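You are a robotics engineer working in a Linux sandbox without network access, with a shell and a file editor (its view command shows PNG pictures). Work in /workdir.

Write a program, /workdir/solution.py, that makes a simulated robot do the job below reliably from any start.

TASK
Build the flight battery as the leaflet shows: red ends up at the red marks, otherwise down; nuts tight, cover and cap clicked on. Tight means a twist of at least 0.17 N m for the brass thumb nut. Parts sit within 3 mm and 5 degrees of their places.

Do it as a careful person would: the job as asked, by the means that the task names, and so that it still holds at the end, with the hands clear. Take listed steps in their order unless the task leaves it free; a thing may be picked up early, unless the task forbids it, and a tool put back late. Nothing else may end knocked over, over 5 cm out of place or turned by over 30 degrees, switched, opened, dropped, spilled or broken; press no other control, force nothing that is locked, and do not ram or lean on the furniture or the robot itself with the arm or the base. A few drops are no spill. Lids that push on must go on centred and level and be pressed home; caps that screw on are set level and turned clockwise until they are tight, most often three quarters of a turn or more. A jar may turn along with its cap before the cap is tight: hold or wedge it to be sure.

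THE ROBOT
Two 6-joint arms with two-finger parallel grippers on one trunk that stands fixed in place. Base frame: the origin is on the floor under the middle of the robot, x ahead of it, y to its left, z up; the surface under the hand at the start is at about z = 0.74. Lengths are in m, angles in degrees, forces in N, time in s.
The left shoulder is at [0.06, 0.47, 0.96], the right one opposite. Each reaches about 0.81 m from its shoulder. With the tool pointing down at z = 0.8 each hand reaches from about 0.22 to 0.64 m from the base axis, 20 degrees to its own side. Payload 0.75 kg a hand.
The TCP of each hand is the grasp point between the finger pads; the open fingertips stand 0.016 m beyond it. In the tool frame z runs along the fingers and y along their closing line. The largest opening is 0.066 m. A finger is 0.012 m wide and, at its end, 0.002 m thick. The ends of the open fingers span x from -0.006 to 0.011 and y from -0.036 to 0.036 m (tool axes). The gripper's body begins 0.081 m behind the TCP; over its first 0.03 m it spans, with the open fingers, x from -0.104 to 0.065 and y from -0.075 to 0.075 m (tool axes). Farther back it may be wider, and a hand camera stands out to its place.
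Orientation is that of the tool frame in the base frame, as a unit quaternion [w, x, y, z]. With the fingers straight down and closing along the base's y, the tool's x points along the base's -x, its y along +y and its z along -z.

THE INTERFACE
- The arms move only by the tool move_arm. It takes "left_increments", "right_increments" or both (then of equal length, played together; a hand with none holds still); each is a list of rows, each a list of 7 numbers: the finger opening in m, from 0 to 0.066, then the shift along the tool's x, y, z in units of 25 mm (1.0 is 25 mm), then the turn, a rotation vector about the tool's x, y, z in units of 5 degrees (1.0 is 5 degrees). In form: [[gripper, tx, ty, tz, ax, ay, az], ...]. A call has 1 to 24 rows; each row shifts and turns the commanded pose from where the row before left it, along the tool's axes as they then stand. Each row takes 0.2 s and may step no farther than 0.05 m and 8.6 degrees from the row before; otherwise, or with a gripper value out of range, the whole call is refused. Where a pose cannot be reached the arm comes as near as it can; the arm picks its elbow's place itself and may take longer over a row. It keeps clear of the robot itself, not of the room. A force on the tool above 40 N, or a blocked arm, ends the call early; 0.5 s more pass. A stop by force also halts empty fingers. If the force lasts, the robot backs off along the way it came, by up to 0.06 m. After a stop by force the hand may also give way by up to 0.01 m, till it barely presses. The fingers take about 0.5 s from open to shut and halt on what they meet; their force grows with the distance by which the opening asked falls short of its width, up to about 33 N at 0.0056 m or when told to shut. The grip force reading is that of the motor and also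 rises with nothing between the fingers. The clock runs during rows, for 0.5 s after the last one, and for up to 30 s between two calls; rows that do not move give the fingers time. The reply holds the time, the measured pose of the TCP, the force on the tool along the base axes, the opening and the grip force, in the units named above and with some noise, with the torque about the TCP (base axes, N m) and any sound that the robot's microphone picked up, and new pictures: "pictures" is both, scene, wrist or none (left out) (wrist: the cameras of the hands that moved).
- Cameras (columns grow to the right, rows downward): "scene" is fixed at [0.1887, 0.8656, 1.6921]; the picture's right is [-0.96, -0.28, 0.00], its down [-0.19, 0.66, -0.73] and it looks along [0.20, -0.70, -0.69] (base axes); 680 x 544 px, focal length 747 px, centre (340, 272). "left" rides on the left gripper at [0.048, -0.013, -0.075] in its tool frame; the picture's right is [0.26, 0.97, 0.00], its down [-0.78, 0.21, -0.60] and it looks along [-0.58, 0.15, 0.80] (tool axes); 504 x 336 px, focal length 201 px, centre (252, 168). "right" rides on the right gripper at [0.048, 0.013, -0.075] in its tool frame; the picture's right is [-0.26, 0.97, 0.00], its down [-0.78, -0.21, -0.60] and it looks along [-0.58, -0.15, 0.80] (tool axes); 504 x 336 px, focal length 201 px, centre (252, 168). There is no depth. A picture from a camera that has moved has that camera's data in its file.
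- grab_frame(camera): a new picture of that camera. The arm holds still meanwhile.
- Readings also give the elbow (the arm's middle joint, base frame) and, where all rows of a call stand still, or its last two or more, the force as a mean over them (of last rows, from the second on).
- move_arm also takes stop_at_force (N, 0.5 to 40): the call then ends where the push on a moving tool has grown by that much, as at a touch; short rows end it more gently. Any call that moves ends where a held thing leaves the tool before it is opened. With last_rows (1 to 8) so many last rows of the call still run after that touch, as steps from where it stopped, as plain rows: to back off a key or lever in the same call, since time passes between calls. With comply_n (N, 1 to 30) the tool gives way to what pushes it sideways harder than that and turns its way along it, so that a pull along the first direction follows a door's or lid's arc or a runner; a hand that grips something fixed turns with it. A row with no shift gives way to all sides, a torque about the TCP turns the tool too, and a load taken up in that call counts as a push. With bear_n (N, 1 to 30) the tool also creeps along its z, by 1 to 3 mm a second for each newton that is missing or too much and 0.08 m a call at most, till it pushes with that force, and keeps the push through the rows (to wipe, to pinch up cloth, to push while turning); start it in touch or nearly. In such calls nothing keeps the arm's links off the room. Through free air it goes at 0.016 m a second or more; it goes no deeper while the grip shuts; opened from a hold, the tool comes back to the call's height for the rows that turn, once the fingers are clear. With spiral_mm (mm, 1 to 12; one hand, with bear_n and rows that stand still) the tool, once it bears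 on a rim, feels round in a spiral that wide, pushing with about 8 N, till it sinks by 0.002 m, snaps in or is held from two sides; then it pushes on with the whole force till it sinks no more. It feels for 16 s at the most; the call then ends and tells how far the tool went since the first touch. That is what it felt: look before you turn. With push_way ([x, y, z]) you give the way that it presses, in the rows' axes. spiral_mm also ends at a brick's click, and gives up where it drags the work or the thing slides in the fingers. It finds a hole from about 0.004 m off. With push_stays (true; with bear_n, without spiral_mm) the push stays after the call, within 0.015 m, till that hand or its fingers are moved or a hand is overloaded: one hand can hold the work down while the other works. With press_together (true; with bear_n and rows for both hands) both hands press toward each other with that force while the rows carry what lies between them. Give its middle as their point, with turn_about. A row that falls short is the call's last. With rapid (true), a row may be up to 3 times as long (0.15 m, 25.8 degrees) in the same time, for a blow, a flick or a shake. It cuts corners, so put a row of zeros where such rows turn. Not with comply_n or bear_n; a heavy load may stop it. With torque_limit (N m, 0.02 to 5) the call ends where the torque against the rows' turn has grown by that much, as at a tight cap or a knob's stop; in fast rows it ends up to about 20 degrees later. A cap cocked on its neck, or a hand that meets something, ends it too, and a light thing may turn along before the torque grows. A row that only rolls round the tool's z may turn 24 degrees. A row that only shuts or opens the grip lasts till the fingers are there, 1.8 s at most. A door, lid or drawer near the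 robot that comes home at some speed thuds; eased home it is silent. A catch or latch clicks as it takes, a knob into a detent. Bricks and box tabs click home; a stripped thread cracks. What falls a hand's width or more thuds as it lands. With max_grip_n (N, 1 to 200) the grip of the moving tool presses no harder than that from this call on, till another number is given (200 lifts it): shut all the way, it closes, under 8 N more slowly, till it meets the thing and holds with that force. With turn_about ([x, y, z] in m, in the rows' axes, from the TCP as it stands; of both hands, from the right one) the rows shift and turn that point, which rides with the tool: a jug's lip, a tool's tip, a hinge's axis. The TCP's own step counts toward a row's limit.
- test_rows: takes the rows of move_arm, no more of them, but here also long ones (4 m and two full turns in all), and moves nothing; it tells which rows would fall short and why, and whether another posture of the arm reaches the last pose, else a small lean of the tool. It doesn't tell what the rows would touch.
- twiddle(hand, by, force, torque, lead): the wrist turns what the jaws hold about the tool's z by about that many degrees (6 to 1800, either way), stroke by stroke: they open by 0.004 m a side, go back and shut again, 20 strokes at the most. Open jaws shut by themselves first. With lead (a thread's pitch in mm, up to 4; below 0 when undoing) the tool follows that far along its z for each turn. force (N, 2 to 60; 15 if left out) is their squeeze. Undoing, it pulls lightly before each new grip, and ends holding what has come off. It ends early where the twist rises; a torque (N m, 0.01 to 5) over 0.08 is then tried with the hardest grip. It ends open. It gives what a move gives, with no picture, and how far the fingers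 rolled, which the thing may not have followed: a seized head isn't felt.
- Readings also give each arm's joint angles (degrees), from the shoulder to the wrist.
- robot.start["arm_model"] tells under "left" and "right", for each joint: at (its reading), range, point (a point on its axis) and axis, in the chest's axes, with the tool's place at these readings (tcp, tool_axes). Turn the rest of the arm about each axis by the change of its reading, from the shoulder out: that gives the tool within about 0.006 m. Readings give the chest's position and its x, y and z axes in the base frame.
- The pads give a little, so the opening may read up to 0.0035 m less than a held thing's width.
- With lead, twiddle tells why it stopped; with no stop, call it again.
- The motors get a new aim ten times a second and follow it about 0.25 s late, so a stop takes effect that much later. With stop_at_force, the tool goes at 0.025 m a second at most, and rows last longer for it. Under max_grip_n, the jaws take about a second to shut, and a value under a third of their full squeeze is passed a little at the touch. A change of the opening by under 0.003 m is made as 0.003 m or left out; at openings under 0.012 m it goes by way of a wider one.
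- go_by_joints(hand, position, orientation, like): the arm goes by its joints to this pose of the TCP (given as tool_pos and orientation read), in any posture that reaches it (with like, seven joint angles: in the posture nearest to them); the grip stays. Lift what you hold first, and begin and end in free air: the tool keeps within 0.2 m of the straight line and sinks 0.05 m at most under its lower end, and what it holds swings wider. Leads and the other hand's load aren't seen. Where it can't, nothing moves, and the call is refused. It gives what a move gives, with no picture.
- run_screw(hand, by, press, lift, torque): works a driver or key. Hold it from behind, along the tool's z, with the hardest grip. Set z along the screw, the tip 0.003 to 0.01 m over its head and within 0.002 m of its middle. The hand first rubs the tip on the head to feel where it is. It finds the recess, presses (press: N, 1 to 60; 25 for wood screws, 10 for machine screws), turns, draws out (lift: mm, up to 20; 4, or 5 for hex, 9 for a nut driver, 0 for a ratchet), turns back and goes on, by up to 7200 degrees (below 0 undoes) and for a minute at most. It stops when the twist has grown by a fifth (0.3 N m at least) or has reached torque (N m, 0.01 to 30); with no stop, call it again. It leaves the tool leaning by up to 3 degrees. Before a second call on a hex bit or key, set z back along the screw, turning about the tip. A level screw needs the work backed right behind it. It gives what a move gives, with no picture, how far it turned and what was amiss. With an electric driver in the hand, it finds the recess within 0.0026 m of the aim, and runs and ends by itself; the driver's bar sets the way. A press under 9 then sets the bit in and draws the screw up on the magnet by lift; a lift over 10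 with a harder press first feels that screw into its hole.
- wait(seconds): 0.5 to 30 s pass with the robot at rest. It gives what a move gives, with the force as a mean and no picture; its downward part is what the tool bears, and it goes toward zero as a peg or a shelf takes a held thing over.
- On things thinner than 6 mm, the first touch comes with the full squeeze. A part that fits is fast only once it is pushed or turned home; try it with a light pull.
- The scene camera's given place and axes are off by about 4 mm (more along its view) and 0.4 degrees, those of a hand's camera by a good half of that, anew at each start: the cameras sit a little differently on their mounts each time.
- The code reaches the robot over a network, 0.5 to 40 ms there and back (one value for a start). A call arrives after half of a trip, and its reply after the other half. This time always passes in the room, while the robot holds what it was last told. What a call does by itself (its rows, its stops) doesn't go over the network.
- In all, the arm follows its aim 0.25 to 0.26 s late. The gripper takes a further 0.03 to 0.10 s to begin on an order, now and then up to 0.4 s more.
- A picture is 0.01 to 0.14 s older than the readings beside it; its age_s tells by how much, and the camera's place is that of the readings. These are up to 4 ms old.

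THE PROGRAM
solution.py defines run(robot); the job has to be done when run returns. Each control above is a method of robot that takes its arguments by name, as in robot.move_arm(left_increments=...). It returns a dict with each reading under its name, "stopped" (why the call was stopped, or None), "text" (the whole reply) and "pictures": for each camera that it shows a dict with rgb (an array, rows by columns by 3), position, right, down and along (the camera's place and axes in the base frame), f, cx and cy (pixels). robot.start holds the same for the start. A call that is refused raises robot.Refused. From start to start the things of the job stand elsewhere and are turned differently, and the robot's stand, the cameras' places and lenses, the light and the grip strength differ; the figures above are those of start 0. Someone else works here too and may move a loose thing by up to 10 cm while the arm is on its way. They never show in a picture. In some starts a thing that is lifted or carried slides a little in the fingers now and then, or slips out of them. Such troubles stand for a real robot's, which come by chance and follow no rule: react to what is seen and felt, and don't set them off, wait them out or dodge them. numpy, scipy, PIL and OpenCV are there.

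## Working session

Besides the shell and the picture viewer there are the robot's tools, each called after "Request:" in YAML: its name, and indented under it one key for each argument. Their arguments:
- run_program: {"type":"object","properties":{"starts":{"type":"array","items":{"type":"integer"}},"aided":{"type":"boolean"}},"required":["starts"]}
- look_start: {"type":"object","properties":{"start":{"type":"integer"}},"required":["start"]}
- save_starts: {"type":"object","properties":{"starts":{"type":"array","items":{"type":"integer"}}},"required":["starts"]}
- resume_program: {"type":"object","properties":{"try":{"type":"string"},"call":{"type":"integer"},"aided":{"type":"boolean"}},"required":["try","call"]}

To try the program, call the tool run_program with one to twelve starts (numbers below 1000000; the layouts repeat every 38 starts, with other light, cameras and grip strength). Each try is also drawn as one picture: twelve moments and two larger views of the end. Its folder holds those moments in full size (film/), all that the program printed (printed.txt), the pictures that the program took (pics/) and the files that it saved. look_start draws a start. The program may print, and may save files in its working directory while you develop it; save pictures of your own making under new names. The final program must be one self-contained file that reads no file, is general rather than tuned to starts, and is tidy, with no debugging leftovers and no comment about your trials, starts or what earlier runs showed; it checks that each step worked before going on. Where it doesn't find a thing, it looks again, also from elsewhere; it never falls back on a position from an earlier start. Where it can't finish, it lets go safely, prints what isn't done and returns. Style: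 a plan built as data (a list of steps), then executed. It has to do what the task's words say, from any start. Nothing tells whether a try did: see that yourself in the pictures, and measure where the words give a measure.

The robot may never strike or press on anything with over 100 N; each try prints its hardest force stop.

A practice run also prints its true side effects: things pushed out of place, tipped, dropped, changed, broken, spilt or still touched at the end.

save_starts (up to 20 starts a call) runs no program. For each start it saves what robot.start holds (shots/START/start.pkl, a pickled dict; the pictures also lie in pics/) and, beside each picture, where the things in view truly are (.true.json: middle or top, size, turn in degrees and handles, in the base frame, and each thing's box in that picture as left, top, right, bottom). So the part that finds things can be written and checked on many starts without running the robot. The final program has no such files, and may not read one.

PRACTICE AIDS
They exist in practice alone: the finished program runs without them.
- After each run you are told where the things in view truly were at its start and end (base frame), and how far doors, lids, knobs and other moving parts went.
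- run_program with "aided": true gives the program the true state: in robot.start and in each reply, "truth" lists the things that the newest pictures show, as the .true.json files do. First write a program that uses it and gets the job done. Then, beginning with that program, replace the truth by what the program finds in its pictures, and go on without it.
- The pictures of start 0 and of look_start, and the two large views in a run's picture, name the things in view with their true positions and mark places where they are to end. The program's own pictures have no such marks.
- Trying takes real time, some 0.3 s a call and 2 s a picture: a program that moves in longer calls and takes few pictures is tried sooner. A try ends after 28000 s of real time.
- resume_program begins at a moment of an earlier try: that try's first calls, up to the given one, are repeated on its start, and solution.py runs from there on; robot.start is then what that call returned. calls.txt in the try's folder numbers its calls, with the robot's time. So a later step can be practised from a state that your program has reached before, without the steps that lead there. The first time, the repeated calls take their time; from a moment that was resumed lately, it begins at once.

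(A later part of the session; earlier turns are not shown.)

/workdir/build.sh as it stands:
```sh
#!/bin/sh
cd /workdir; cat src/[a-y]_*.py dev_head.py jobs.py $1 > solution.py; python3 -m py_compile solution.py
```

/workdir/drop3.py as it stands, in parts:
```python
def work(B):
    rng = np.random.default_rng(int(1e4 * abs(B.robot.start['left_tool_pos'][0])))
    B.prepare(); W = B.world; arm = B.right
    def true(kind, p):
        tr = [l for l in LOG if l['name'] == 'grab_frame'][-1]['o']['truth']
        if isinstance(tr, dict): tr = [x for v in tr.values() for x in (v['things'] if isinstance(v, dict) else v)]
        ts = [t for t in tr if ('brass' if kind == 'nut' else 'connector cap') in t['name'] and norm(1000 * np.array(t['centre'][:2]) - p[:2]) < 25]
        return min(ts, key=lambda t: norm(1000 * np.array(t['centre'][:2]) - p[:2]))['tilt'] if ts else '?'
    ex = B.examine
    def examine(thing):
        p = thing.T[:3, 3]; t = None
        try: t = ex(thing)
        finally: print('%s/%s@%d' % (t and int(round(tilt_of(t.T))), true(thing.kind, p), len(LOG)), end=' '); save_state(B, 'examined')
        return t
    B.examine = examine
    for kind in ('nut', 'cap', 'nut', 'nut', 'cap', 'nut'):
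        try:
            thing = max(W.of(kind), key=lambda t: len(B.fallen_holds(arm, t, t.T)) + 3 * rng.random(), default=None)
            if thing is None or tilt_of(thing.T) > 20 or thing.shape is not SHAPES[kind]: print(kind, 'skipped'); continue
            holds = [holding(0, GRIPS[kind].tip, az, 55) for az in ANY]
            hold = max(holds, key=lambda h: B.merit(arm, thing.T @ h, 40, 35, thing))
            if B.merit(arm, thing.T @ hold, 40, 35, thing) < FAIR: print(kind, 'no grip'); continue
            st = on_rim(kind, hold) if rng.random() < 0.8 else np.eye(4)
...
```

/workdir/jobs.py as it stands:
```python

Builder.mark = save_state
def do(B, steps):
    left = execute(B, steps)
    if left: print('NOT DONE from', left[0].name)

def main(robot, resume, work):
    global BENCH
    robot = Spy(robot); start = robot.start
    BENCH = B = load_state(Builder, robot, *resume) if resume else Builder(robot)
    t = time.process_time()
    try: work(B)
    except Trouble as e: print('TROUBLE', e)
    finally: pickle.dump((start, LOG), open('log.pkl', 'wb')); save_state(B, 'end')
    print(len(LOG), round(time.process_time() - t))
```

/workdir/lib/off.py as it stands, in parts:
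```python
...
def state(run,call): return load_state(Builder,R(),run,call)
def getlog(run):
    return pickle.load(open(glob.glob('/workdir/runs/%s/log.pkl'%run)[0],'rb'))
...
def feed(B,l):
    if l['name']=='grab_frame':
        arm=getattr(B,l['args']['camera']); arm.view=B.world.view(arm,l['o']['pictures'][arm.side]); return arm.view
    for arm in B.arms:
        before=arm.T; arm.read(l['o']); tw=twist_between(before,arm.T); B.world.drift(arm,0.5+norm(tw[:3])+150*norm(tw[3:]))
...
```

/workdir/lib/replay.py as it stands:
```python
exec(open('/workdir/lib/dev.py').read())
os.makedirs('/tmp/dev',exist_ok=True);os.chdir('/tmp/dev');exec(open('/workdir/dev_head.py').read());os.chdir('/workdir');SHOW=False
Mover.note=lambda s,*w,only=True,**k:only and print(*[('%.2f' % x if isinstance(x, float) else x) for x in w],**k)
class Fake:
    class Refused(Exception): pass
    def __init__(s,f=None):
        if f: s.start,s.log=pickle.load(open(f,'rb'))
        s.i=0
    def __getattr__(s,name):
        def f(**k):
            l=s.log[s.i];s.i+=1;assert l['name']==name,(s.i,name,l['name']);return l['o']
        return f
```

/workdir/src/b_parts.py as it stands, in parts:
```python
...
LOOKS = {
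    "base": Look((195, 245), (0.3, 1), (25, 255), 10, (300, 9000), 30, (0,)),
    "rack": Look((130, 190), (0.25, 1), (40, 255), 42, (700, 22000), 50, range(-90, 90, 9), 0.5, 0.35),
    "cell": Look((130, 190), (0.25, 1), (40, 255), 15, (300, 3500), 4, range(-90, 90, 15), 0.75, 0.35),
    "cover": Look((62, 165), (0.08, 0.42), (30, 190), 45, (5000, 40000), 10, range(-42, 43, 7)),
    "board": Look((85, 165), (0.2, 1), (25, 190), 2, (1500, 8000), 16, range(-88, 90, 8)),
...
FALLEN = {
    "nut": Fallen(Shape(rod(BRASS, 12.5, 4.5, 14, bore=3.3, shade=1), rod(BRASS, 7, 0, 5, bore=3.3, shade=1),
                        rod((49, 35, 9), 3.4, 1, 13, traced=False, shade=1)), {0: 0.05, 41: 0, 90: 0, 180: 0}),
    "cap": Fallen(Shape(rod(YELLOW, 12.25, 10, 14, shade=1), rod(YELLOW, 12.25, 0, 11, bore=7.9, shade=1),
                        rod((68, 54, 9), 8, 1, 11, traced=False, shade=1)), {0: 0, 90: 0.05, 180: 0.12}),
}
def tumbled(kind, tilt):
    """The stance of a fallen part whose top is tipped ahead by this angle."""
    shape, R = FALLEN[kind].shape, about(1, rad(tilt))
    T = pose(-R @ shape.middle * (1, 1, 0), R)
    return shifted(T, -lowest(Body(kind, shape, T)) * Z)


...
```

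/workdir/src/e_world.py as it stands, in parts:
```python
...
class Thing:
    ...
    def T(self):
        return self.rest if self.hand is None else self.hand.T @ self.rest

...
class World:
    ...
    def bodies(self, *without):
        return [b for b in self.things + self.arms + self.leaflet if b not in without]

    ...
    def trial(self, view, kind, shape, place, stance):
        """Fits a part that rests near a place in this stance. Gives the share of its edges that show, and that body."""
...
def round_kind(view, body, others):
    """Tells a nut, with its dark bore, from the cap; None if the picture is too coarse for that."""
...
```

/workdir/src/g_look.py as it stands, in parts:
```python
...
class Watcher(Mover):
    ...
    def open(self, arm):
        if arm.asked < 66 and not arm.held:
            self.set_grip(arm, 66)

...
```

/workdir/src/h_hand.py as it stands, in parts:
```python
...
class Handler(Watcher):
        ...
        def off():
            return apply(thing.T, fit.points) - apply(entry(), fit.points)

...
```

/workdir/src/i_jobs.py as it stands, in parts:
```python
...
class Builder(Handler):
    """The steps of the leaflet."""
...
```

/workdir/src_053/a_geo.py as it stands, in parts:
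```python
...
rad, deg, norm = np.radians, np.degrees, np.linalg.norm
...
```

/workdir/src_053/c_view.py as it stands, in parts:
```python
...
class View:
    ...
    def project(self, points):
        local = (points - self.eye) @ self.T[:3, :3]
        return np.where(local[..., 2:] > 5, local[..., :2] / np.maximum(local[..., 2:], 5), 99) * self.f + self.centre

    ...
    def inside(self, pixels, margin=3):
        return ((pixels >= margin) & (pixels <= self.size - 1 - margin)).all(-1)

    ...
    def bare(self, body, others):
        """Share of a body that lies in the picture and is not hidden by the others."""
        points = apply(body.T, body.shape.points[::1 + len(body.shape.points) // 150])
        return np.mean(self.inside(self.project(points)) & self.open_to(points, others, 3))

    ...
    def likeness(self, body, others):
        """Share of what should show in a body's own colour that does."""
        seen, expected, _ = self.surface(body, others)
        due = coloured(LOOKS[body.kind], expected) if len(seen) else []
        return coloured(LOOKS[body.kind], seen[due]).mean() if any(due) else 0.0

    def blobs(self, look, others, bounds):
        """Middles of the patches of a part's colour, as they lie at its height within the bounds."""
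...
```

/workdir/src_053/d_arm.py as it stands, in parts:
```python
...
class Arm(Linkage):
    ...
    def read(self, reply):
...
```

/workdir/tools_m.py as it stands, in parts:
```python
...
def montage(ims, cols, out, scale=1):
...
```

Request:
run_program:
  starts: [2,4,9,30]
  aided: true

```text
start 2: the program crashed; ended at 86 s after 39 calls; force stops 0; side effects: none; picture: runs/055_start2/film.png
truly, at the start (base frame, m): round cell middle [0.403, 0.189, 0.781], turned 65.0 degrees; round cell middle [0.449, 0.168, 0.781], turned 65.0 degrees; round cell middle [0.382, 0.144, 0.781], turned 65.0 degrees; round cell middle [0.428, 0.123, 0.781], turned 65.0 degrees; round cell middle [0.361, 0.098, 0.781], turned 65.0 degrees; round cell middle [0.407, 0.077, 0.781], turned 65.0 degrees; round cell middle [0.34, 0.053, 0.781], turned 65.0 degrees; round cell middle [0.386, 0.032, 0.781], turned 65.0 degrees; link frame middle [0.559, 0.229, 0.748], turned -72.0 degrees; copper link middle [0.407, -0.064, 0.746], turned -61.0 degrees; copper link middle [0.457, -0.132, 0.746], turned -71.0 degrees; copper link middle [0.431, -0.231, 0.746], turned -69.0 degrees; copper link middle [0.467, -0.279, 0.746], turned -74.0 degrees; balance board middle [0.559, -0.25, 0.756], turned -94.0 degrees; brass thumb nut middle [0.474, -0.384, 0.747], turned -99.0 degrees; brass thumb nut middle [0.541, -0.4, 0.747], turned -98.0 degrees
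truly, at the end (base frame, m): round cell middle [0.403, 0.189, 0.781], turned 65.0 degrees; round cell middle [0.449, 0.168, 0.781], turned 65.0 degrees; round cell middle [0.382, 0.144, 0.781], turned 65.0 degrees; round cell middle [0.428, 0.123, 0.781], turned 65.0 degrees; round cell middle [0.361, 0.098, 0.781], turned 65.0 degrees; round cell middle [0.407, 0.077, 0.781], turned 65.0 degrees; round cell middle [0.34, 0.053, 0.781], turned 65.0 degrees; round cell middle [0.386, 0.032, 0.781], turned 65.0 degrees; link frame middle [0.559, 0.229, 0.748], turned -72.0 degrees; copper link middle [0.407, -0.064, 0.746], turned -61.0 degrees; copper link middle [0.431, -0.231, 0.746], turned -69.0 degrees; copper link middle [0.467, -0.279, 0.746], turned -74.0 degrees; balance board middle [0.559, -0.25, 0.756], turned -94.0 degrees; brass thumb nut middle [0.48, -0.342, 0.747], turned -60.0 degrees; brass thumb nut middle [0.541, -0.4, 0.747], turned -98.0 degrees; battery cover middle [0.645, -0.236, 0.78], turned -83.0 degrees
nut: Traceback (most recent call last):
  File "solution.py", line 2151, in main
    try: work(B)
         ~~~~^^^
  File "solution.py", line 2187, in work
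    print(kind, end=': '); save_state(B, 'dropped')
                           ~~~~~~~~~~^^^^^^^^^^^^^^
  File "solution.py", line 2119, in save_state
    pickle.dump(dict(P=W.P, arms=arms, things=things, extra=extra, last_seen=W.last_seen, dropped=W.dropped, leaflet=[(b.T, b.shape.points[:, 1].max() - 210) for b in W.leaflet], calls=len(LOG) + FIRST), open('state_%d.pkl' % (len(LOG) + FIRST), 'wb'))
    ~~~~~~~~~~~^^^^^^^^^^^^^^^^^^^^^^^^^^^^^^^^^^^^^^^^^^^^^^^^^^^^^^^^^^^^^^^^^^^^^^^^^^^^^^^^^^^^^^^^^^^^^^^^^^^^^^^^^^^^^^^^^^^^^^^^^^^^^^^^^^^^^^^^^^^^^^^^^^^^^^^^^^^^^^^^^^^^^^^^^^^^^^^^^^^^^^^^^^^^^^^^^^^^^^^^^^^^^^^^^^^^^^^^^^^^^^^^^^^^^^^^^^^^^
AttributeError: Can't get local object 'work.<locals>.examine'

During handling of the above exception, another exception occurred:

Traceback (most recent call last):
  File "solution.py", line 2197, in run
    def run(robot): main(robot, None, work)
                    ~~~~^^^^^^^^^^^^^^^^^^^
  File "solution.py", line 2153, in main
    finally: pickle.dump((start, LOG), open('log.pkl', 'wb')); save_state(B, 'end')
                                                               ~~~~~~~~~~^^^^^^^^^^
  File "solution.py", line 2119, in save_state
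    pickle.dump(dict(P=W.P, arms=arms, things=things, extra=extra, last_seen=W.last_seen, dropped=W.dropped, leaflet=[(b.T, b.shape.points[:, 1].max() - 210) for b in W.leaflet], calls=len(LOG) + FIRST), open('state_%d.pkl' % (len(LOG) + FIRST), 'wb'))
    ~~~~~~~~~~~^^^^^^^^^^^^^^^^^^^^^^^^^^^^^^^^^^^^^^^^^^^^^^^^^^^^^^^^^^^^^^^^^^^^^^^^^^^^^^^^^^^^^^^^^^^^^^^^^^^^^^^^^^^^^^^^^^^^^^^^^^^^^^^^^^^^^^^^^^^^^^^^^^^^^^^^^^^^^^^^^^^^^^^^^^^^^^^^^^^^^^^^^^^^^^^^^^^^^^^^^^^^^^^^^^^^^^^^^^^^^^^^^^^^^^^^^^^^^
AttributeError: Can't get local object 'work.<locals>.examine'

start 4: the program crashed; ended at 97 s after 43 calls; force stops 0; side effects: none; picture: runs/055_start4/film.png
truly, at the start (base frame, m): round cell middle [0.424, 0.241, 0.781], turned 61.0 degrees; round cell middle [0.468, 0.217, 0.781], turned 61.0 degrees; round cell middle [0.4, 0.197, 0.781], turned 61.0 degrees; round cell middle [0.444, 0.173, 0.781], turned 61.0 degrees; round cell middle [0.376, 0.153, 0.781], turned 61.0 degrees; round cell middle [0.42, 0.13, 0.781], turned 61.0 degrees; round cell middle [0.352, 0.11, 0.781], turned 61.0 degrees; round cell middle [0.396, 0.086, 0.781], turned 61.0 degrees; link frame middle [0.635, 0.26, 0.748], turned -91.0 degrees; copper link middle [0.425, -0.078, 0.746], turned -95.0 degrees; copper link middle [0.384, -0.121, 0.746], turned -61.0 degrees; copper link middle [0.455, -0.222, 0.746], turned -103.0 degrees; copper link middle [0.381, -0.33, 0.746], turned -59.0 degrees; balance board middle [0.548, -0.242, 0.756], turned -91.0 degrees; brass thumb nut middle [0.467, -0.383, 0.747], turned -100.0 degrees; brass thumb nut middle [0.616, -0.375, 0.747], turned -90.0 degrees
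truly, at the end (base frame, m): round cell middle [0.424, 0.241, 0.781], turned 61.0 degrees; round cell middle [0.468, 0.217, 0.781], turned 61.0 degrees; round cell middle [0.4, 0.197, 0.781], turned 61.0 degrees; round cell middle [0.444, 0.173, 0.781], turned 61.0 degrees; round cell middle [0.376, 0.153, 0.781], turned 61.0 degrees; round cell middle [0.42, 0.13, 0.781], turned 61.0 degrees; round cell middle [0.352, 0.11, 0.781], turned 61.0 degrees; round cell middle [0.396, 0.086, 0.781], turned 61.0 degrees; link frame middle [0.635, 0.26, 0.748], turned -91.0 degrees; copper link middle [0.425, -0.078, 0.746], turned -95.0 degrees; copper link middle [0.384, -0.121, 0.746], turned -61.0 degrees; copper link middle [0.455, -0.222, 0.746], turned -103.0 degrees; copper link middle [0.381, -0.33, 0.746], turned -59.0 degrees; balance board middle [0.548, -0.242, 0.756], turned -91.0 degrees; brass thumb nut middle [0.453, -0.286, 0.747], turned -40.0 degrees; brass thumb nut middle [0.616, -0.375, 0.747], turned -90.0 degrees
nut: Traceback (most recent call last):
  File "solution.py", line 2151, in main
    try: work(B)
         ~~~~^^^
  File "solution.py", line 2187, in work
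    print(kind, end=': '); save_state(B, 'dropped')
                           ~~~~~~~~~~^^^^^^^^^^^^^^
  File "solution.py", line 2119, in save_state
    pickle.dump(dict(P=W.P, arms=arms, things=things, extra=extra, last_seen=W.last_seen, dropped=W.dropped, leaflet=[(b.T, b.shape.points[:, 1].max() - 210) for b in W.leaflet], calls=len(LOG) + FIRST), open('state_%d.pkl' % (len(LOG) + FIRST), 'wb'))
    ~~~~~~~~~~~^^^^^^^^^^^^^^^^^^^^^^^^^^^^^^^^^^^^^^^^^^^^^^^^^^^^^^^^^^^^^^^^^^^^^^^^^^^^^^^^^^^^^^^^^^^^^^^^^^^^^^^^^^^^^^^^^^^^^^^^^^^^^^^^^^^^^^^^^^^^^^^^^^^^^^^^^^^^^^^^^^^^^^^^^^^^^^^^^^^^^^^^^^^^^^^^^^^^^^^^^^^^^^^^^^^^^^^^^^^^^^^^^^^^^^^^^^^^^
AttributeError: Can't get local object 'work.<locals>.examine'

During handling of the above exception, another exception occurred:

Traceback (most recent call last):
  File "solution.py", line 2197, in run
    def run(robot): main(robot, None, work)
                    ~~~~^^^^^^^^^^^^^^^^^^^
  File "solution.py", line 2153, in main
    finally: pickle.dump((start, LOG), open('log.pkl', 'wb')); save_state(B, 'end')
                                                               ~~~~~~~~~~^^^^^^^^^^
  File "solution.py", line 2119, in save_state
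    pickle.dump(dict(P=W.P, arms=arms, things=things, extra=extra, last_seen=W.last_seen, dropped=W.dropped, leaflet=[(b.T, b.shape.points[:, 1].max() - 210) for b in W.leaflet], calls=len(LOG) + FIRST), open('state_%d.pkl' % (len(LOG) + FIRST), 'wb'))
    ~~~~~~~~~~~^^^^^^^^^^^^^^^^^^^^^^^^^^^^^^^^^^^^^^^^^^^^^^^^^^^^^^^^^^^^^^^^^^^^^^^^^^^^^^^^^^^^^^^^^^^^^^^^^^^^^^^^^^^^^^^^^^^^^^^^^^^^^^^^^^^^^^^^^^^^^^^^^^^^^^^^^^^^^^^^^^^^^^^^^^^^^^^^^^^^^^^^^^^^^^^^^^^^^^^^^^^^^^^^^^^^^^^^^^^^^^^^^^^^^^^^^^^^^
AttributeError: Can't get local object 'work.<locals>.examine'

start 9: the program crashed; ended at 111 s after 47 calls; force stops 0; side effects: none; picture: runs/055_start9/film.png
truly, at the start (base frame, m): round cell middle [0.325, 0.232, 0.781], turned 125.0 degrees; round cell middle [0.366, 0.261, 0.781], turned 125.0 degrees; round cell middle [0.353, 0.191, 0.781], turned 125.0 degrees; round cell middle [0.394, 0.22, 0.781], turned 125.0 degrees; round cell middle [0.382, 0.15, 0.781], turned 125.0 degrees; round cell middle [0.423, 0.179, 0.781], turned 125.0 degrees; round cell middle [0.41, 0.109, 0.781], turned 125.0 degrees; round cell middle [0.451, 0.137, 0.781], turned 125.0 degrees; link frame middle [0.602, 0.197, 0.748], turned -99.0 degrees; copper link middle [0.45, -0.168, 0.746], turned -108.0 degrees; copper link middle [0.422, -0.246, 0.746], turned -95.0 degrees; copper link middle [0.39, -0.199, 0.746], turned -102.0 degrees; copper link middle [0.404, -0.323, 0.746], turned -120.0 degrees; balance board middle [0.545, -0.229, 0.756], turned -95.0 degrees; brass thumb nut middle [0.547, -0.342, 0.747], turned -102.0 degrees; brass thumb nut middle [0.628, -0.398, 0.747], turned -104.0 degrees
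truly, at the end (base frame, m): round cell middle [0.325, 0.232, 0.781], turned 125.0 degrees; round cell middle [0.366, 0.261, 0.781], turned 125.0 degrees; round cell middle [0.353, 0.191, 0.781], turned 125.0 degrees; round cell middle [0.394, 0.22, 0.781], turned 125.0 degrees; round cell middle [0.382, 0.15, 0.781], turned 125.0 degrees; round cell middle [0.423, 0.179, 0.781], turned 125.0 degrees; round cell middle [0.41, 0.109, 0.781], turned 125.0 degrees; round cell middle [0.451, 0.137, 0.781], turned 125.0 degrees; link frame middle [0.602, 0.197, 0.748], turned -99.0 degrees; copper link middle [0.45, -0.168, 0.746], turned -108.0 degrees; copper link middle [0.422, -0.246, 0.746], turned -95.0 degrees; copper link middle [0.39, -0.199, 0.746], turned -102.0 degrees; copper link middle [0.404, -0.323, 0.746], turned -120.0 degrees; balance board middle [0.545, -0.229, 0.756], turned -95.0 degrees; brass thumb nut middle [0.453, -0.11, 0.752], turned 170.0 degrees; brass thumb nut middle [0.628, -0.398, 0.747], turned -104.0 degrees
nut: Traceback (most recent call last):
  File "solution.py", line 2151, in main
    try: work(B)
         ~~~~^^^
  File "solution.py", line 2187, in work
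    print(kind, end=': '); save_state(B, 'dropped')
                           ~~~~~~~~~~^^^^^^^^^^^^^^
  File "solution.py", line 2119, in save_state
    pickle.dump(dict(P=W.P, arms=arms, things=things, extra=extra, last_seen=W.last_seen, dropped=W.dropped, leaflet=[(b.T, b.shape.points[:, 1].max() - 210) for b in W.leaflet], calls=len(LOG) + FIRST), open('state_%d.pkl' % (len(LOG) + FIRST), 'wb'))
    ~~~~~~~~~~~^^^^^^^^^^^^^^^^^^^^^^^^^^^^^^^^^^^^^^^^^^^^^^^^^^^^^^^^^^^^^^^^^^^^^^^^^^^^^^^^^^^^^^^^^^^^^^^^^^^^^^^^^^^^^^^^^^^^^^^^^^^^^^^^^^^^^^^^^^^^^^^^^^^^^^^^^^^^^^^^^^^^^^^^^^^^^^^^^^^^^^^^^^^^^^^^^^^^^^^^^^^^^^^^^^^^^^^^^^^^^^^^^^^^^^^^^^^^^
AttributeError: Can't get local object 'work.<locals>.examine'

During handling of the above exception, another exception occurred:

Traceback (most recent call last):
  File "solution.py", line 2197, in run
    def run(robot): main(robot, None, work)
                    ~~~~^^^^^^^^^^^^^^^^^^^
  File "solution.py", line 2153, in main
    finally: pickle.dump((start, LOG), open('log.pkl', 'wb')); save_state(B, 'end')
                                                               ~~~~~~~~~~^^^^^^^^^^
  File "solution.py", line 2119, in save_state
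    pickle.dump(dict(P=W.P, arms=arms, things=things, extra=extra, last_seen=W.last_seen, dropped=W.dropped, leaflet=[(b.T, b.shape.points[:, 1].max() - 210) for b in W.leaflet], calls=len(LOG) + FIRST), open('state_%d.pkl' % (len(LOG) + FIRST), 'wb'))
    ~~~~~~~~~~~^^^^^^^^^^^^^^^^^^^^^^^^^^^^^^^^^^^^^^^^^^^^^^^^^^^^^^^^^^^^^^^^^^^^^^^^^^^^^^^^^^^^^^^^^^^^^^^^^^^^^^^^^^^^^^^^^^^^^^^^^^^^^^^^^^^^^^^^^^^^^^^^^^^^^^^^^^^^^^^^^^^^^^^^^^^^^^^^^^^^^^^^^^^^^^^^^^^^^^^^^^^^^^^^^^^^^^^^^^^^^^^^^^^^^^^^^^^^^
AttributeError: Can't get local object 'work.<locals>.examine'

start 30: the program crashed; ended at 91 s after 41 calls; force stops 0; side effects: none; picture: runs/055_start30/film.png
truly, at the start (base frame, m): round cell middle [0.391, 0.289, 0.781], turned 94.0 degrees; round cell middle [0.441, 0.293, 0.781], turned 94.0 degrees; round cell middle [0.395, 0.239, 0.781], turned 94.0 degrees; round cell middle [0.444, 0.243, 0.781], turned 94.0 degrees; round cell middle [0.398, 0.189, 0.781], turned 94.0 degrees; round cell middle [0.448, 0.193, 0.781], turned 94.0 degrees; round cell middle [0.402, 0.14, 0.781], turned 94.0 degrees; round cell middle [0.451, 0.143, 0.781], turned 94.0 degrees; link frame middle [0.611, 0.254, 0.748], turned -96.0 degrees; copper link middle [0.379, -0.159, 0.746], turned -70.0 degrees; copper link middle [0.519, -0.214, 0.746], turned -113.0 degrees; copper link middle [0.438, -0.181, 0.746], turned -84.0 degrees; copper link middle [0.355, -0.279, 0.746], turned -110.0 degrees; balance board middle [0.591, -0.233, 0.756], turned -91.0 degrees; brass thumb nut middle [0.534, -0.415, 0.747], turned -53.0 degrees; brass thumb nut middle [0.588, -0.38, 0.747], turned -75.0 degrees
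truly, at the end (base frame, m): round cell middle [0.391, 0.289, 0.781], turned 94.0 degrees; round cell middle [0.441, 0.293, 0.781], turned 94.0 degrees; round cell middle [0.395, 0.239, 0.781], turned 94.0 degrees; round cell middle [0.444, 0.243, 0.781], turned 94.0 degrees; round cell middle [0.398, 0.189, 0.781], turned 94.0 degrees; round cell middle [0.448, 0.193, 0.781], turned 94.0 degrees; round cell middle [0.402, 0.14, 0.781], turned 94.0 degrees; round cell middle [0.451, 0.143, 0.781], turned 94.0 degrees; link frame middle [0.611, 0.254, 0.748], turned -96.0 degrees; copper link middle [0.379, -0.159, 0.746], turned -70.0 degrees; copper link middle [0.519, -0.214, 0.746], turned -113.0 degrees; copper link middle [0.438, -0.181, 0.746], turned -84.0 degrees; copper link middle [0.355, -0.279, 0.746], turned -110.0 degrees; balance board middle [0.591, -0.233, 0.756], turned -91.0 degrees; brass thumb nut middle [0.479, -0.336, 0.752], turned 133.0 degrees; brass thumb nut middle [0.588, -0.38, 0.747], turned -75.0 degrees
nut: Traceback (most recent call last):
  File "solution.py", line 2151, in main
    try: work(B)
         ~~~~^^^
  File "solution.py", line 2187, in work
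    print(kind, end=': '); save_state(B, 'dropped')
                           ~~~~~~~~~~^^^^^^^^^^^^^^
  File "solution.py", line 2119, in save_state
    pickle.dump(dict(P=W.P, arms=arms, things=things, extra=extra, last_seen=W.last_seen, dropped=W.dropped, leaflet=[(b.T, b.shape.points[:, 1].max() - 210) for b in W.leaflet], calls=len(LOG) + FIRST), open('state_%d.pkl' % (len(LOG) + FIRST), 'wb'))
    ~~~~~~~~~~~^^^^^^^^^^^^^^^^^^^^^^^^^^^^^^^^^^^^^^^^^^^^^^^^^^^^^^^^^^^^^^^^^^^^^^^^^^^^^^^^^^^^^^^^^^^^^^^^^^^^^^^^^^^^^^^^^^^^^^^^^^^^^^^^^^^^^^^^^^^^^^^^^^^^^^^^^^^^^^^^^^^^^^^^^^^^^^^^^^^^^^^^^^^^^^^^^^^^^^^^^^^^^^^^^^^^^^^^^^^^^^^^^^^^^^^^^^^^^
AttributeError: Can't get local object 'work.<locals>.examine'

During handling of the above exception, another exception occurred:

Traceback (most recent call last):
  File "solution.py", line 2197, in run
    def run(robot): main(robot, None, work)
                    ~~~~^^^^^^^^^^^^^^^^^^^
  File "solution.py", line 2153, in main
    finally: pickle.dump((start, LOG), open('log.pkl', 'wb')); save_state(B, 'end')
                                                               ~~~~~~~~~~^^^^^^^^^^
  File "solution.py", line 2119, in save_state
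    pickle.dump(dict(P=W.P, arms=arms, things=things, extra=extra, last_seen=W.last_seen, dropped=W.dropped, leaflet=[(b.T, b.shape.points[:, 1].max() - 210) for b in W.leaflet], calls=len(LOG) + FIRST), open('state_%d.pkl' % (len(LOG) + FIRST), 'wb'))
    ~~~~~~~~~~~^^^^^^^^^^^^^^^^^^^^^^^^^^^^^^^^^^^^^^^^^^^^^^^^^^^^^^^^^^^^^^^^^^^^^^^^^^^^^^^^^^^^^^^^^^^^^^^^^^^^^^^^^^^^^^^^^^^^^^^^^^^^^^^^^^^^^^^^^^^^^^^^^^^^^^^^^^^^^^^^^^^^^^^^^^^^^^^^^^^^^^^^^^^^^^^^^^^^^^^^^^^^^^^^^^^^^^^^^^^^^^^^^^^^^^^^^^^^^
AttributeError: Can't get local object 'work.<locals>.examine'
```

```bash
cd /workdir && python3 - <<'EOF'
s=open('drop3.py').read()
s=s.replace("ex = B.examine\n    def examine(thing):","ex = Builder.examine\n    def examine(B, thing):").replace("t = ex(thing)","t = ex(B, thing)").replace("B.examine = examine","Builder.examine = examine")
s=s.replace("def run(robot): main(robot, None, work)","""def safe(B):
    try: work(B)
    except Exception:
        import traceback; print(traceback.format_exc()[-500:])
def run(robot): main(robot, None, safe)""")
open('drop3.py','w').write(s)
EOF
./build.sh drop3.py
```

```text
(no output)
```

Request:
run_program:
  starts: [2,4,9,30]
  aided: true

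```text
start 2: the program ran to its end; ended at 458 s after 259 calls; force stops 0; side effects: none; picture: runs/056_start2/film.png
truly, at the start (base frame, m): round cell middle [0.403, 0.189, 0.781], turned 65.0 degrees; round cell middle [0.449, 0.168, 0.781], turned 65.0 degrees; round cell middle [0.382, 0.144, 0.781], turned 65.0 degrees; round cell middle [0.428, 0.123, 0.781], turned 65.0 degrees; round cell middle [0.361, 0.098, 0.781], turned 65.0 degrees; round cell middle [0.407, 0.077, 0.781], turned 65.0 degrees; round cell middle [0.34, 0.053, 0.781], turned 65.0 degrees; round cell middle [0.386, 0.032, 0.781], turned 65.0 degrees; link frame middle [0.559, 0.229, 0.748], turned -72.0 degrees; copper link middle [0.407, -0.064, 0.746], turned -61.0 degrees; copper link middle [0.457, -0.132, 0.746], turned -71.0 degrees; copper link middle [0.431, -0.231, 0.746], turned -69.0 degrees; copper link middle [0.467, -0.279, 0.746], turned -74.0 degrees; balance board middle [0.559, -0.25, 0.756], turned -94.0 degrees; brass thumb nut middle [0.474, -0.384, 0.747], turned -99.0 degrees; brass thumb nut middle [0.541, -0.4, 0.747], turned -98.0 degrees
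truly, at the end (base frame, m): round cell middle [0.403, 0.189, 0.781], turned 65.0 degrees; round cell middle [0.449, 0.168, 0.781], turned 65.0 degrees; round cell middle [0.382, 0.144, 0.781], turned 65.0 degrees; round cell middle [0.428, 0.123, 0.781], turned 65.0 degrees; round cell middle [0.361, 0.098, 0.781], turned 65.0 degrees; round cell middle [0.407, 0.077, 0.781], turned 65.0 degrees; round cell middle [0.34, 0.053, 0.781], turned 65.0 degrees; round cell middle [0.386, 0.032, 0.781], turned 65.0 degrees; link frame middle [0.559, 0.229, 0.748], turned -72.0 degrees; copper link middle [0.407, -0.064, 0.746], turned -61.0 degrees; copper link middle [0.457, -0.132, 0.746], turned -71.0 degrees; copper link middle [0.467, -0.279, 0.746], turned -74.0 degrees; balance board middle [0.559, -0.25, 0.756], turned -94.0 degrees; brass thumb nut middle [0.488, -0.36, 0.747], turned -102.0 degrees; brass thumb nut middle [0.401, -0.331, 0.747], turned 32.0 degrees; battery cover middle [0.645, -0.236, 0.78], turned -83.0 degrees
nut: 0/0@51 ok
cap no grip
nut: 180/180@75 90/90@101 0/0@128 ok
nut: 90/90@154 0/0@180 ok
cap no grip
nut: 180/180@205 90/90@231 0/0@259 ok
259 29

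start 4: the program ran to its end; ended at 519 s after 277 calls; force stops 0; side effects: none; picture: runs/056_start4/film.png
truly, at the start (base frame, m): round cell middle [0.424, 0.241, 0.781], turned 61.0 degrees; round cell middle [0.468, 0.217, 0.781], turned 61.0 degrees; round cell middle [0.4, 0.197, 0.781], turned 61.0 degrees; round cell middle [0.444, 0.173, 0.781], turned 61.0 degrees; round cell middle [0.376, 0.153, 0.781], turned 61.0 degrees; round cell middle [0.42, 0.13, 0.781], turned 61.0 degrees; round cell middle [0.352, 0.11, 0.781], turned 61.0 degrees; round cell middle [0.396, 0.086, 0.781], turned 61.0 degrees; link frame middle [0.635, 0.26, 0.748], turned -91.0 degrees; copper link middle [0.425, -0.078, 0.746], turned -95.0 degrees; copper link middle [0.384, -0.121, 0.746], turned -61.0 degrees; copper link middle [0.455, -0.222, 0.746], turned -103.0 degrees; copper link middle [0.381, -0.33, 0.746], turned -59.0 degrees; balance board middle [0.548, -0.242, 0.756], turned -91.0 degrees; brass thumb nut middle [0.467, -0.383, 0.747], turned -100.0 degrees; brass thumb nut middle [0.616, -0.375, 0.747], turned -90.0 degrees
truly, at the end (base frame, m): round cell middle [0.424, 0.241, 0.781], turned 61.0 degrees; round cell middle [0.468, 0.217, 0.781], turned 61.0 degrees; round cell middle [0.4, 0.197, 0.781], turned 61.0 degrees; round cell middle [0.444, 0.173, 0.781], turned 61.0 degrees; round cell middle [0.376, 0.153, 0.781], turned 61.0 degrees; round cell middle [0.42, 0.13, 0.781], turned 61.0 degrees; round cell middle [0.352, 0.11, 0.781], turned 61.0 degrees; round cell middle [0.396, 0.086, 0.781], turned 61.0 degrees; link frame middle [0.635, 0.26, 0.748], turned -91.0 degrees; copper link middle [0.425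, -0.078, 0.746], turned -95.0 degrees; copper link middle [0.384, -0.121, 0.746], turned -61.0 degrees; copper link middle [0.455, -0.222, 0.746], turned -103.0 degrees; copper link middle [0.381, -0.33, 0.746], turned -59.0 degrees; balance board middle [0.548, -0.242, 0.756], turned -91.0 degrees; brass thumb nut middle [0.46, -0.295, 0.747], turned 127.0 degrees; brass thumb nut middle [0.616, -0.375, 0.747], turned -90.0 degrees
nut: 0/0@54 ok
cap no grip
nut: 90/90@77 0/0@102 ok
nut: 180/180@167 90/90@194 0/0@222 ok
cap no grip
nut: 90/90@248 0/0@277 ok
277 36

start 9: the program ran to its end; ended at 654 s after 368 calls; force stops 0; side effects: none; picture: runs/056_start9/film.png
truly, at the start (base frame, m): round cell middle [0.325, 0.232, 0.781], turned 125.0 degrees; round cell middle [0.366, 0.261, 0.781], turned 125.0 degrees; round cell middle [0.353, 0.191, 0.781], turned 125.0 degrees; round cell middle [0.394, 0.22, 0.781], turned 125.0 degrees; round cell middle [0.382, 0.15, 0.781], turned 125.0 degrees; round cell middle [0.423, 0.179, 0.781], turned 125.0 degrees; round cell middle [0.41, 0.109, 0.781], turned 125.0 degrees; round cell middle [0.451, 0.137, 0.781], turned 125.0 degrees; link frame middle [0.602, 0.197, 0.748], turned -99.0 degrees; copper link middle [0.45, -0.168, 0.746], turned -108.0 degrees; copper link middle [0.422, -0.246, 0.746], turned -95.0 degrees; copper link middle [0.39, -0.199, 0.746], turned -102.0 degrees; copper link middle [0.404, -0.323, 0.746], turned -120.0 degrees; balance board middle [0.545, -0.229, 0.756], turned -95.0 degrees; brass thumb nut middle [0.547, -0.342, 0.747], turned -102.0 degrees; brass thumb nut middle [0.628, -0.398, 0.747], turned -104.0 degrees
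truly, at the end (base frame, m): round cell middle [0.325, 0.232, 0.781], turned 125.0 degrees; round cell middle [0.366, 0.261, 0.781], turned 125.0 degrees; round cell middle [0.353, 0.191, 0.781], turned 125.0 degrees; round cell middle [0.394, 0.22, 0.781], turned 125.0 degrees; round cell middle [0.382, 0.15, 0.781], turned 125.0 degrees; round cell middle [0.423, 0.179, 0.781], turned 125.0 degrees; round cell middle [0.451, 0.137, 0.781], turned 125.0 degrees; link frame middle [0.602, 0.197, 0.748], turned -99.0 degrees; copper link middle [0.422, -0.246, 0.746], turned -95.0 degrees; copper link middle [0.39, -0.199, 0.746], turned -102.0 degrees; copper link middle [0.404, -0.323, 0.746], turned -120.0 degrees; balance board middle [0.545, -0.229, 0.756], turned -95.0 degrees; brass thumb nut middle [0.493, -0.354, 0.747], turned -62.0 degrees; battery cover middle [0.641, -0.235, 0.78], turned -83.0 degrees; connector cap middle [0.484, -0.236, 0.747], turned -176.0 degrees; thumb nut middle [0.528, -0.478, 0.749], turned -90.0 degrees
nut: 90/90@56 0/0@84 ok
cap: 90/?@108 180/?@135 90/?@162 0/?@189 ok
nut: 90/90@212 0/0@238 ok
nut: 90/90@262 0/0@291 ok
cap: 0/?@315 ok
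nut: 90/90@339 0/0@368 ok
368 43

start 30: the program ran to its end; ended at 388 s after 203 calls; force stops 0; side effects: none; picture: runs/056_start30/film.png
truly, at the start (base frame, m): round cell middle [0.391, 0.289, 0.781], turned 94.0 degrees; round cell middle [0.441, 0.293, 0.781], turned 94.0 degrees; round cell middle [0.395, 0.239, 0.781], turned 94.0 degrees; round cell middle [0.444, 0.243, 0.781], turned 94.0 degrees; round cell middle [0.398, 0.189, 0.781], turned 94.0 degrees; round cell middle [0.448, 0.193, 0.781], turned 94.0 degrees; round cell middle [0.402, 0.14, 0.781], turned 94.0 degrees; round cell middle [0.451, 0.143, 0.781], turned 94.0 degrees; link frame middle [0.611, 0.254, 0.748], turned -96.0 degrees; copper link middle [0.379, -0.159, 0.746], turned -70.0 degrees; copper link middle [0.519, -0.214, 0.746], turned -113.0 degrees; copper link middle [0.438, -0.181, 0.746], turned -84.0 degrees; copper link middle [0.355, -0.279, 0.746], turned -110.0 degrees; balance board middle [0.591, -0.233, 0.756], turned -91.0 degrees; brass thumb nut middle [0.534, -0.415, 0.747], turned -53.0 degrees; brass thumb nut middle [0.588, -0.38, 0.747], turned -75.0 degrees
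truly, at the end (base frame, m): round cell middle [0.391, 0.289, 0.781], turned 94.0 degrees; round cell middle [0.441, 0.293, 0.781], turned 94.0 degrees; round cell middle [0.395, 0.239, 0.781], turned 94.0 degrees; round cell middle [0.444, 0.243, 0.781], turned 94.0 degrees; round cell middle [0.398, 0.189, 0.781], turned 94.0 degrees; round cell middle [0.448, 0.193, 0.781], turned 94.0 degrees; round cell middle [0.402, 0.14, 0.781], turned 94.0 degrees; round cell middle [0.451, 0.143, 0.781], turned 94.0 degrees; link frame middle [0.611, 0.254, 0.748], turned -96.0 degrees; copper link middle [0.519, -0.214, 0.746], turned -113.0 degrees; copper link middle [0.438, -0.181, 0.746], turned -84.0 degrees; copper link middle [0.355, -0.279, 0.746], turned -110.0 degrees; balance board middle [0.591, -0.233, 0.756], turned -91.0 degrees; brass thumb nut middle [0.487, -0.055, 0.747], turned 24.0 degrees; brass thumb nut middle [0.482, -0.313, 0.747], turned -146.0 degrees; battery cover middle [0.671, -0.218, 0.78], turned -91.0 degrees
nut: 90/90@49 0/0@76 ok
cap no grip
nut: 90/90@101 0/0@129 ok
nut: 90/90@153 0/0@178 ok
cap no grip
nut: 0/0@203 ok
203 28
```

```bash
cd /workdir && for s in 2 4 9 30; do echo "== $s"; grep -h "stance\|turn over\|TROUBLE\|HEARD\|gone" runs/056_start$s/notes.txt | sed 's/[0-9]* stance //g' | cut -c1-170; done; sed -n '/^1[0-6][0-9] look/p' runs/056_start4/notes.txt | cut -c1-100; python3 upics.py 056_start9 4 0.62 106 108 133 135 160 162 187 189
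```

```text
== 2
0 1.00 0.99 | 41 0.46 0.67 | 90 0.49 0.46 | 180 0.78 0.85 | 51 rests 0 [ 429.03 -339.45  739.95] [-0.01  0.01  1.  ]
0 0.85 0.90 | 41 0.53 0.69 | 90 0.56 0.52 | 180 0.99 1.00 | 75 rests 180 [ 450.57 -346.06  754.33] [ 0.01  0.01 -1.  ]
75 turn over 150.00 [-0.4  -0.3  -0.87] [ 395.79 -324.41  752.5 ] [ 0.52 -0.69 -0.5 ]
0 0.35 0.27 | 41 0.76 0.37 | 90 0.99 0.92 | 180 0.33 0.28 | 101 rests 90 [ 393.67 -325.62  751.99] [ 0.58 -0.81  0.03]
101 turn over 34.99 [-0.48  0.67 -0.57] [ 400. -330.  740.] [-0.52  0.24 -0.82]
0 1.00 0.94 | 41 0.47 0.70 | 90 0.45 0.46 | 180 0.80 0.89 | 128 rests 0 [ 400.17 -330.18  739.91] [-0.01  0.    1.  ]
0 0.35 0.29 | 41 0.36 0.27 | 90 0.92 0.96 | 180 0.33 0.35 | 154 rests 90 [ 483.56 -346.36  752.57] [-0.19  0.98  0.01]
154 turn over 55.00 [ 0.11 -0.56 -0.82] [ 490. -360.  740.] [ 0.15 -0.81 -0.57]
0 1.00 1.00 | 41 0.68 0.66 | 90 0.76 0.46 | 180 0.82 0.93 | 180 rests 0 [ 489.58 -359.44  740.38] [-0.01  0.01  1.  ]
0 0.84 0.90 | 41 0.51 0.62 | 90 0.60 0.49 | 180 1.00 1.00 | 205 rests 180 [ 440.06 -319.45  753.98] [ 0.02  0.   -1.  ]
205 turn over 149.99 [-0.42 -0.27 -0.87] [ 394.25 -326.01  752.5 ] [ 0.71 -0.49 -0.5 ]
0 0.46 0.26 | 41 0.73 0.42 | 90 0.96 0.87 | 180 0.36 0.32 | 231 rests 90 [ 395.21 -322.41  752.44] [ 0.82 -0.57 -0.02]
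231 turn over 55.00 [-0.47  0.33 -0.82] [ 400. -330.  740.] [-0.67  0.47 -0.57]
0 1.00 0.92 | 41 0.54 0.81 | 90 0.52 0.48 | 180 0.76 0.81 | 259 rests 0 [ 403.05 -330.47  739.31] [-0.  0.  1.]
== 4
0 0.99 0.98 | 41 0.73 0.83 | 90 0.77 0.48 | 180 0.80 0.81 | 54 rests 0 [ 458.94 -288.29  739.89] [-0.01  0.    1.  ]
0 0.67 0.37 | 41 0.61 0.59 | 90 1.00 0.97 | 180 0.62 0.29 | 77 rests 90 [ 436.15 -330.16  751.26] [ 0.95 -0.3  -0.01]
77 turn over 55.00 [-0.55  0.17 -0.82] [ 460. -330.  740.] [ 0.56 -0.6  -0.57]
0 1.00 0.99 | 41 0.66 0.70 | 90 0.74 0.49 | 180 0.84 0.88 | 102 rests 0 [ 461.55 -329.57  740.02] [-0.01 -0.    1.  ]
0 0.83 0.89 | 41 0.67 0.73 | 90 0.69 0.50 | 180 0.93 0.99 | 167 rests 180 [ 534.17 -314.74  755.25] [ 0.   -0.01 -1.  ]
167 turn over 125.00 [ 0.5   0.64 -0.57] [ 496.47 -362.68  752.5 ] [-0.53  0.22 -0.82]
0 0.66 0.38 | 41 0.61 0.45 | 90 0.99 1.00 | 180 0.57 0.35 | 194 rests 90 [ 494.87 -362.24  753.87] [-0.92  0.39  0.  ]
194 turn over 55.00 [ 0.53 -0.22 -0.82] [ 490. -360.  740.] [ 0.1  -0.81 -0.57]
0 1.00 1.00 | 41 0.71 0.75 | 90 0.73 0.48 | 180 0.84 0.84 | 222 rests 0 [ 489.76 -359.75  739.96] [-0.01  0.01  1.  ]
0 0.67 0.40 | 41 0.55 0.41 | 90 1.00 0.98 | 180 0.63 0.44 | 248 rests 90 [ 463.72 -288.54  752.76] [-1.  0. -0.]
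248 turn over 55.00 [ 0.57 -0.   -0.82] [ 460. -300.  740.] [ 0.41  0.71 -0.57]
0 0.97 0.93 | 41 0.68 0.76 | 90 0.76 0.44 | 180 0.79 0.87 | 277 rests 0 [ 462.9  -298.04  740.12] [-0.01 -0.    1.  ]
== 9
0 0.32 0.33 | 41 0.71 0.36 | 90 0.97 0.80 | 180 0.39 0.35 | 56 rests 90 [ 460.91 -106.67  752.31] [-0.15 -0.99 -0.03]
56 turn over 55.00 [ 0.09  0.57 -0.82] [ 460. -120.  740.] [ 0.13  0.81 -0.57]
0 1.00 0.96 | 41 0.63 0.82 | 90 0.83 0.45 | 180 0.84 0.83 | 84 rests 0 [ 461.11 -120.    739.75] [-0.    0.01  1.  ]
0 0.44 0.41 | 90 0.88 0.97 | 180 0.27 0.24 | 108 rests 90 [ 486.98 -335.26  751.63] [-0.77 -0.64  0.02]
108 turn over 54.99 [ 0.44  0.37 -0.82] [ 490. -360.  740.] [ 0.15 -0.81 -0.57]
0 0.99 0.91 | 90 0.80 0.49 | 180 1.00 0.95 | 135 rests 180 [ 490.33 -357.61  756.18] [ 0.02  0.01 -1.  ]
135 turn over 149.99 [-0.49  0.12 -0.87] [ 394.63 -115.52  752.25] [ 0.66 -0.55 -0.5 ]
0 0.43 0.21 | 90 0.84 0.90 | 180 0.22 0.19 | 162 rests 90 [ 395.89 -117.94  751.38] [ 0.77 -0.63 -0.02]
162 turn over 55.00 [-0.44  0.36 -0.82] [ 400. -120.  740.] [-0.64  0.52 -0.57]
0 1.00 0.93 | 90 0.87 0.45 | 180 0.70 0.62 | 189 rests 0 [ 399.94 -120.21  739.64] [-0.01 -0.    1.  ]
0 0.22 0.28 | 41 0.34 0.39 | 90 0.78 0.72 | 180 0.26 0.31 | 212 rests 90 [ 481.9  -122.41  751.27] [-0.77  0.64 -0.01]
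212 turn over 55.00 [ 0.44 -0.37 -0.82] [ 460. -120.  740.] [ 0.63 -0.52 -0.57]
0 1.00 0.96 | 41 0.60 0.70 | 90 0.84 0.41 | 180 0.84 0.85 | 238 rests 0 [ 460.06 -120.12  738.97] [0.01 0.   1.  ]
0 0.23 0.32 | 41 0.25 0.27 | 90 0.82 0.84 | 180 0.34 0.32 | 262 rests 90 [ 469.86 -330.9   752.43] [-0.16 -0.99 -0.01]
262 turn over 60.00 [ 0.08  0.49 -0.87] [ 460. -360.  740.] [-0.14 -0.85 -0.5 ]
0 0.80 1.00 | 41 0.52 0.80 | 90 0.55 0.43 | 180 0.60 0.86 | 291 rests 0 [ 460.17 -360.56  739.82] [-0.01  0.01  1.  ]
0 1.00 0.90 | 90 0.89 0.38 | 180 0.70 0.59 | 315 rests 0 [ 482.24 -240.29  739.59] [-0. -0.  1.]
0 0.22 0.31 | 41 0.37 0.30 | 90 0.77 0.77 | 180 0.22 0.27 | 339 rests 90 [ 482.23 -347.54  752.29] [ 0.18  0.98 -0.03]
339 turn over 55.00 [-0.1  -0.56 -0.82] [ 490. -360.  740.] [ 0.63 -0.53 -0.57]
0 1.00 0.99 | 41 0.62 0.75 | 90 0.82 0.45 | 180 0.85 0.83 | 368 rests 0 [ 491.16 -358.29  740.1 ] [0.   0.01 1.  ]
== 30
0 0.30 0.35 | 41 0.33 0.36 | 90 0.86 0.93 | 180 0.26 0.34 | 49 rests 90 [ 455.58 -307.33  752.48] [-0.17 -0.99  0.01]
49 turn over 60.00 [ 0.08  0.49 -0.87] [ 460. -300.  740.] [ 0.14  0.85 -0.5 ]
0 0.90 0.99 | 41 0.54 0.72 | 90 0.52 0.39 | 180 0.70 0.83 | 76 rests 0 [ 460.43 -299.85  739.98] [-0.02  0.01  1.  ]
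0 0.33 0.39 | 41 0.47 0.38 | 90 0.93 0.83 | 180 0.32 0.33 | 101 rests 90 [ 486.69 -111.27  752.45] [-1.   -0.02  0.  ]
101 turn over 60.00 [ 0.5   0.01 -0.87] [ 490. -120.  740.] [ 0.42  0.76 -0.5 ]
0 0.91 0.93 | 41 0.53 0.59 | 90 0.66 0.39 | 180 0.76 0.78 | 129 rests 0 [ 489.97 -117.01  738.72] [-0.02 -0.    1.  ]
0 0.30 0.33 | 41 0.72 0.63 | 90 0.94 0.99 | 180 0.36 0.34 | 153 rests 90 [486.48 -58.29 752.03] [-1.   -0.01 -0.01]
153 turn over 55.00 [ 0.57  0.01 -0.82] [490. -60. 740.] [ 0.82  0.01 -0.57]
0 0.99 0.96 | 41 0.57 0.67 | 90 0.76 0.46 | 180 0.79 0.79 | 178 rests 0 [490.84 -59.02 739.46] [ 0.   -0.01  1.  ]
0 0.92 1.00 | 41 0.63 0.67 | 90 0.67 0.45 | 180 0.79 0.90 | 203 rests 0 [ 482.91 -316.22  739.64] [-0.01 -0.01  1.  ]
123 look right [ 480. -300.  900.] 125 ['cell', 'nut']
125 look right [ 480. -240.  900.] 118 ['cell', 'nut']
127 look right [ 390. -300.  900.] 109 ['cell', 'nut']
130 look right [ 525. -300.  900.] 117 ['cell', 'nut']
132 look right [ 435. -120.  900.] 119 ['cell', 'nut']
135 look left [570. 240. 900.] 126 ['cell', 'nut']
138 look right [ 615. -360.  900.] 84 ['cell', 'nut']
141 look right [ 345. -240.  900.] 115 ['cell', 'nut']
144 look left [435.  60. 900.] 111 ['cell', 'nut']
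148 look right [ 480. -180.  900.] 105 ['cell', 'nut']
150 look left [345. 240. 900.] 74 ['cell', 'nut']
153 look left [570. 180. 860.] 119 ['cell', 'nut']
156 look right [ 480. -360.  900.] 95 ['cell', 'nut']
158 look left [615. 300. 900.] 86 ['cell', 'nut']
160 look right [ 660. -360.  900.] 74 ['cell', 'nut']
162 look right [ 570. -120.  900.] 80 ['cell']
95 95
```

View /workdir/v/m.png

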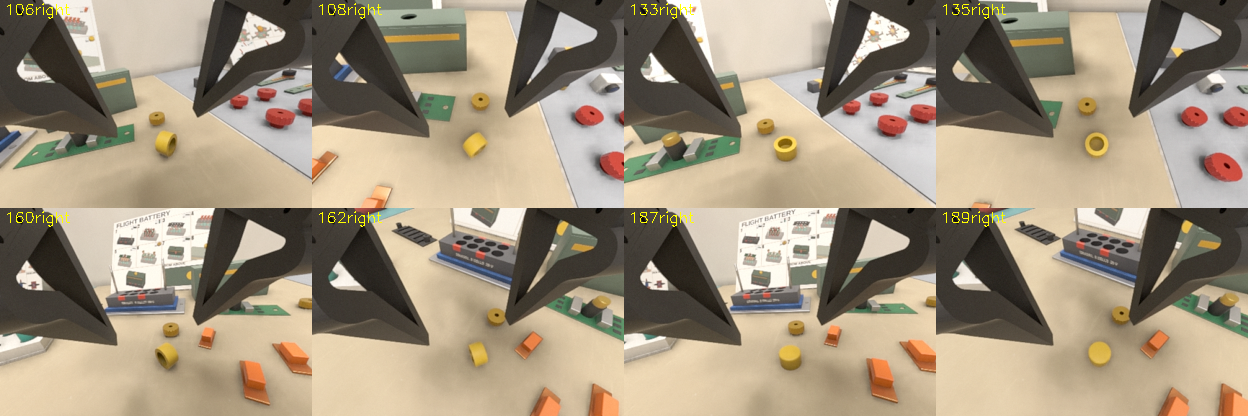

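```bash
cd /workdir && grep STATE runs/056_start4/notes.txt | tr '\n' ' '; cat > t27.py <<'EOF'
exec(open('/workdir/lib/off.py').read())
import re
run='056_start4'; start,L=getlog(run)
n0=[int(n) for n in re.findall(r'(\d+) STATE dropped',open('runs/%s/notes.txt'%run).read())][2]
B=state(run,n0); W=B.world; print([(t.kind,t.T[:3,3]) for t in W.things if t.kind in ('nut','cap','board')])
ims=[]
for n in range(n0,163):
    v=feed(B,L[n])
    if v is None: continue
    P=np.array([534,-315,747.])
    u=v.project(P)
    if not v.inside(u): continue
    bl=[b for b in v.blobs(LOOKS['nut'],W.bodies(),((270,800),(-440,380))) if norm(b-P[:2])<30]
    out=[]
    for b in bl:
        for tilt in (0,180):
            s,p=W.trial(v,'nut',FALLEN['nut'].shape,b,tumbled('nut',tilt)); out.append('%d %.2f bare %.2f like %.2f %s'%(tilt,s,v.bare(p,W.bodies()),v.likeness(p,W.bodies()),round_kind(v,p,W.bodies())))
    print(n+1,int(norm(v.eye-P)),bl,out)
    lo=u.astype(int)-40
    im=np.pad(np.clip(v.rgb,0,255).astype('u1')[...,::-1],((60,60),(60,60),(0,0)))[lo[1]+60:lo[1]+140,lo[0]+60:lo[0]+140]
    ims.append(np.ascontiguousarray(cv2.resize(im,None,fx=2,fy=2,interpolation=cv2.INTER_CUBIC)[::-1,::-1]))
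montage(ims,7,'/workdir/v/m.png')
EOF
OMP_NUM_THREADS=1 python3 t27.py
```

```text
46 STATE dropped 54 STATE examined 70 STATE dropped 77 STATE examined 102 STATE examined 118 STATE dropped 167 STATE examined 194 STATE examined 222 STATE examined 239 STATE dropped 248 STATE examined 277 STATE examined 277 STATE end [('nut', array([ 618.55, -378.54,  739.99])), ('cap', array([ 697.28, -389.25,  740.01])), ('board', array([ 552.  , -245.06,  740.07]))]
123 248 [] []
125 269 [] []
127 292 [] []
130 237 [] []
132 346 [] []
141 340 [] []
144 490 [array([ 537., -323.], dtype=float32)] ['0 0.76 bare 0.57 like 0.80 None', '180 0.00 bare 1.00 like 0.75 None']
156 242 [] []
162 312 [array([ 532.75, -317.13], dtype=float32)] ['0 0.73 bare 1.00 like 0.84 nut', '180 0.98 bare 1.00 like 0.87 None']
```

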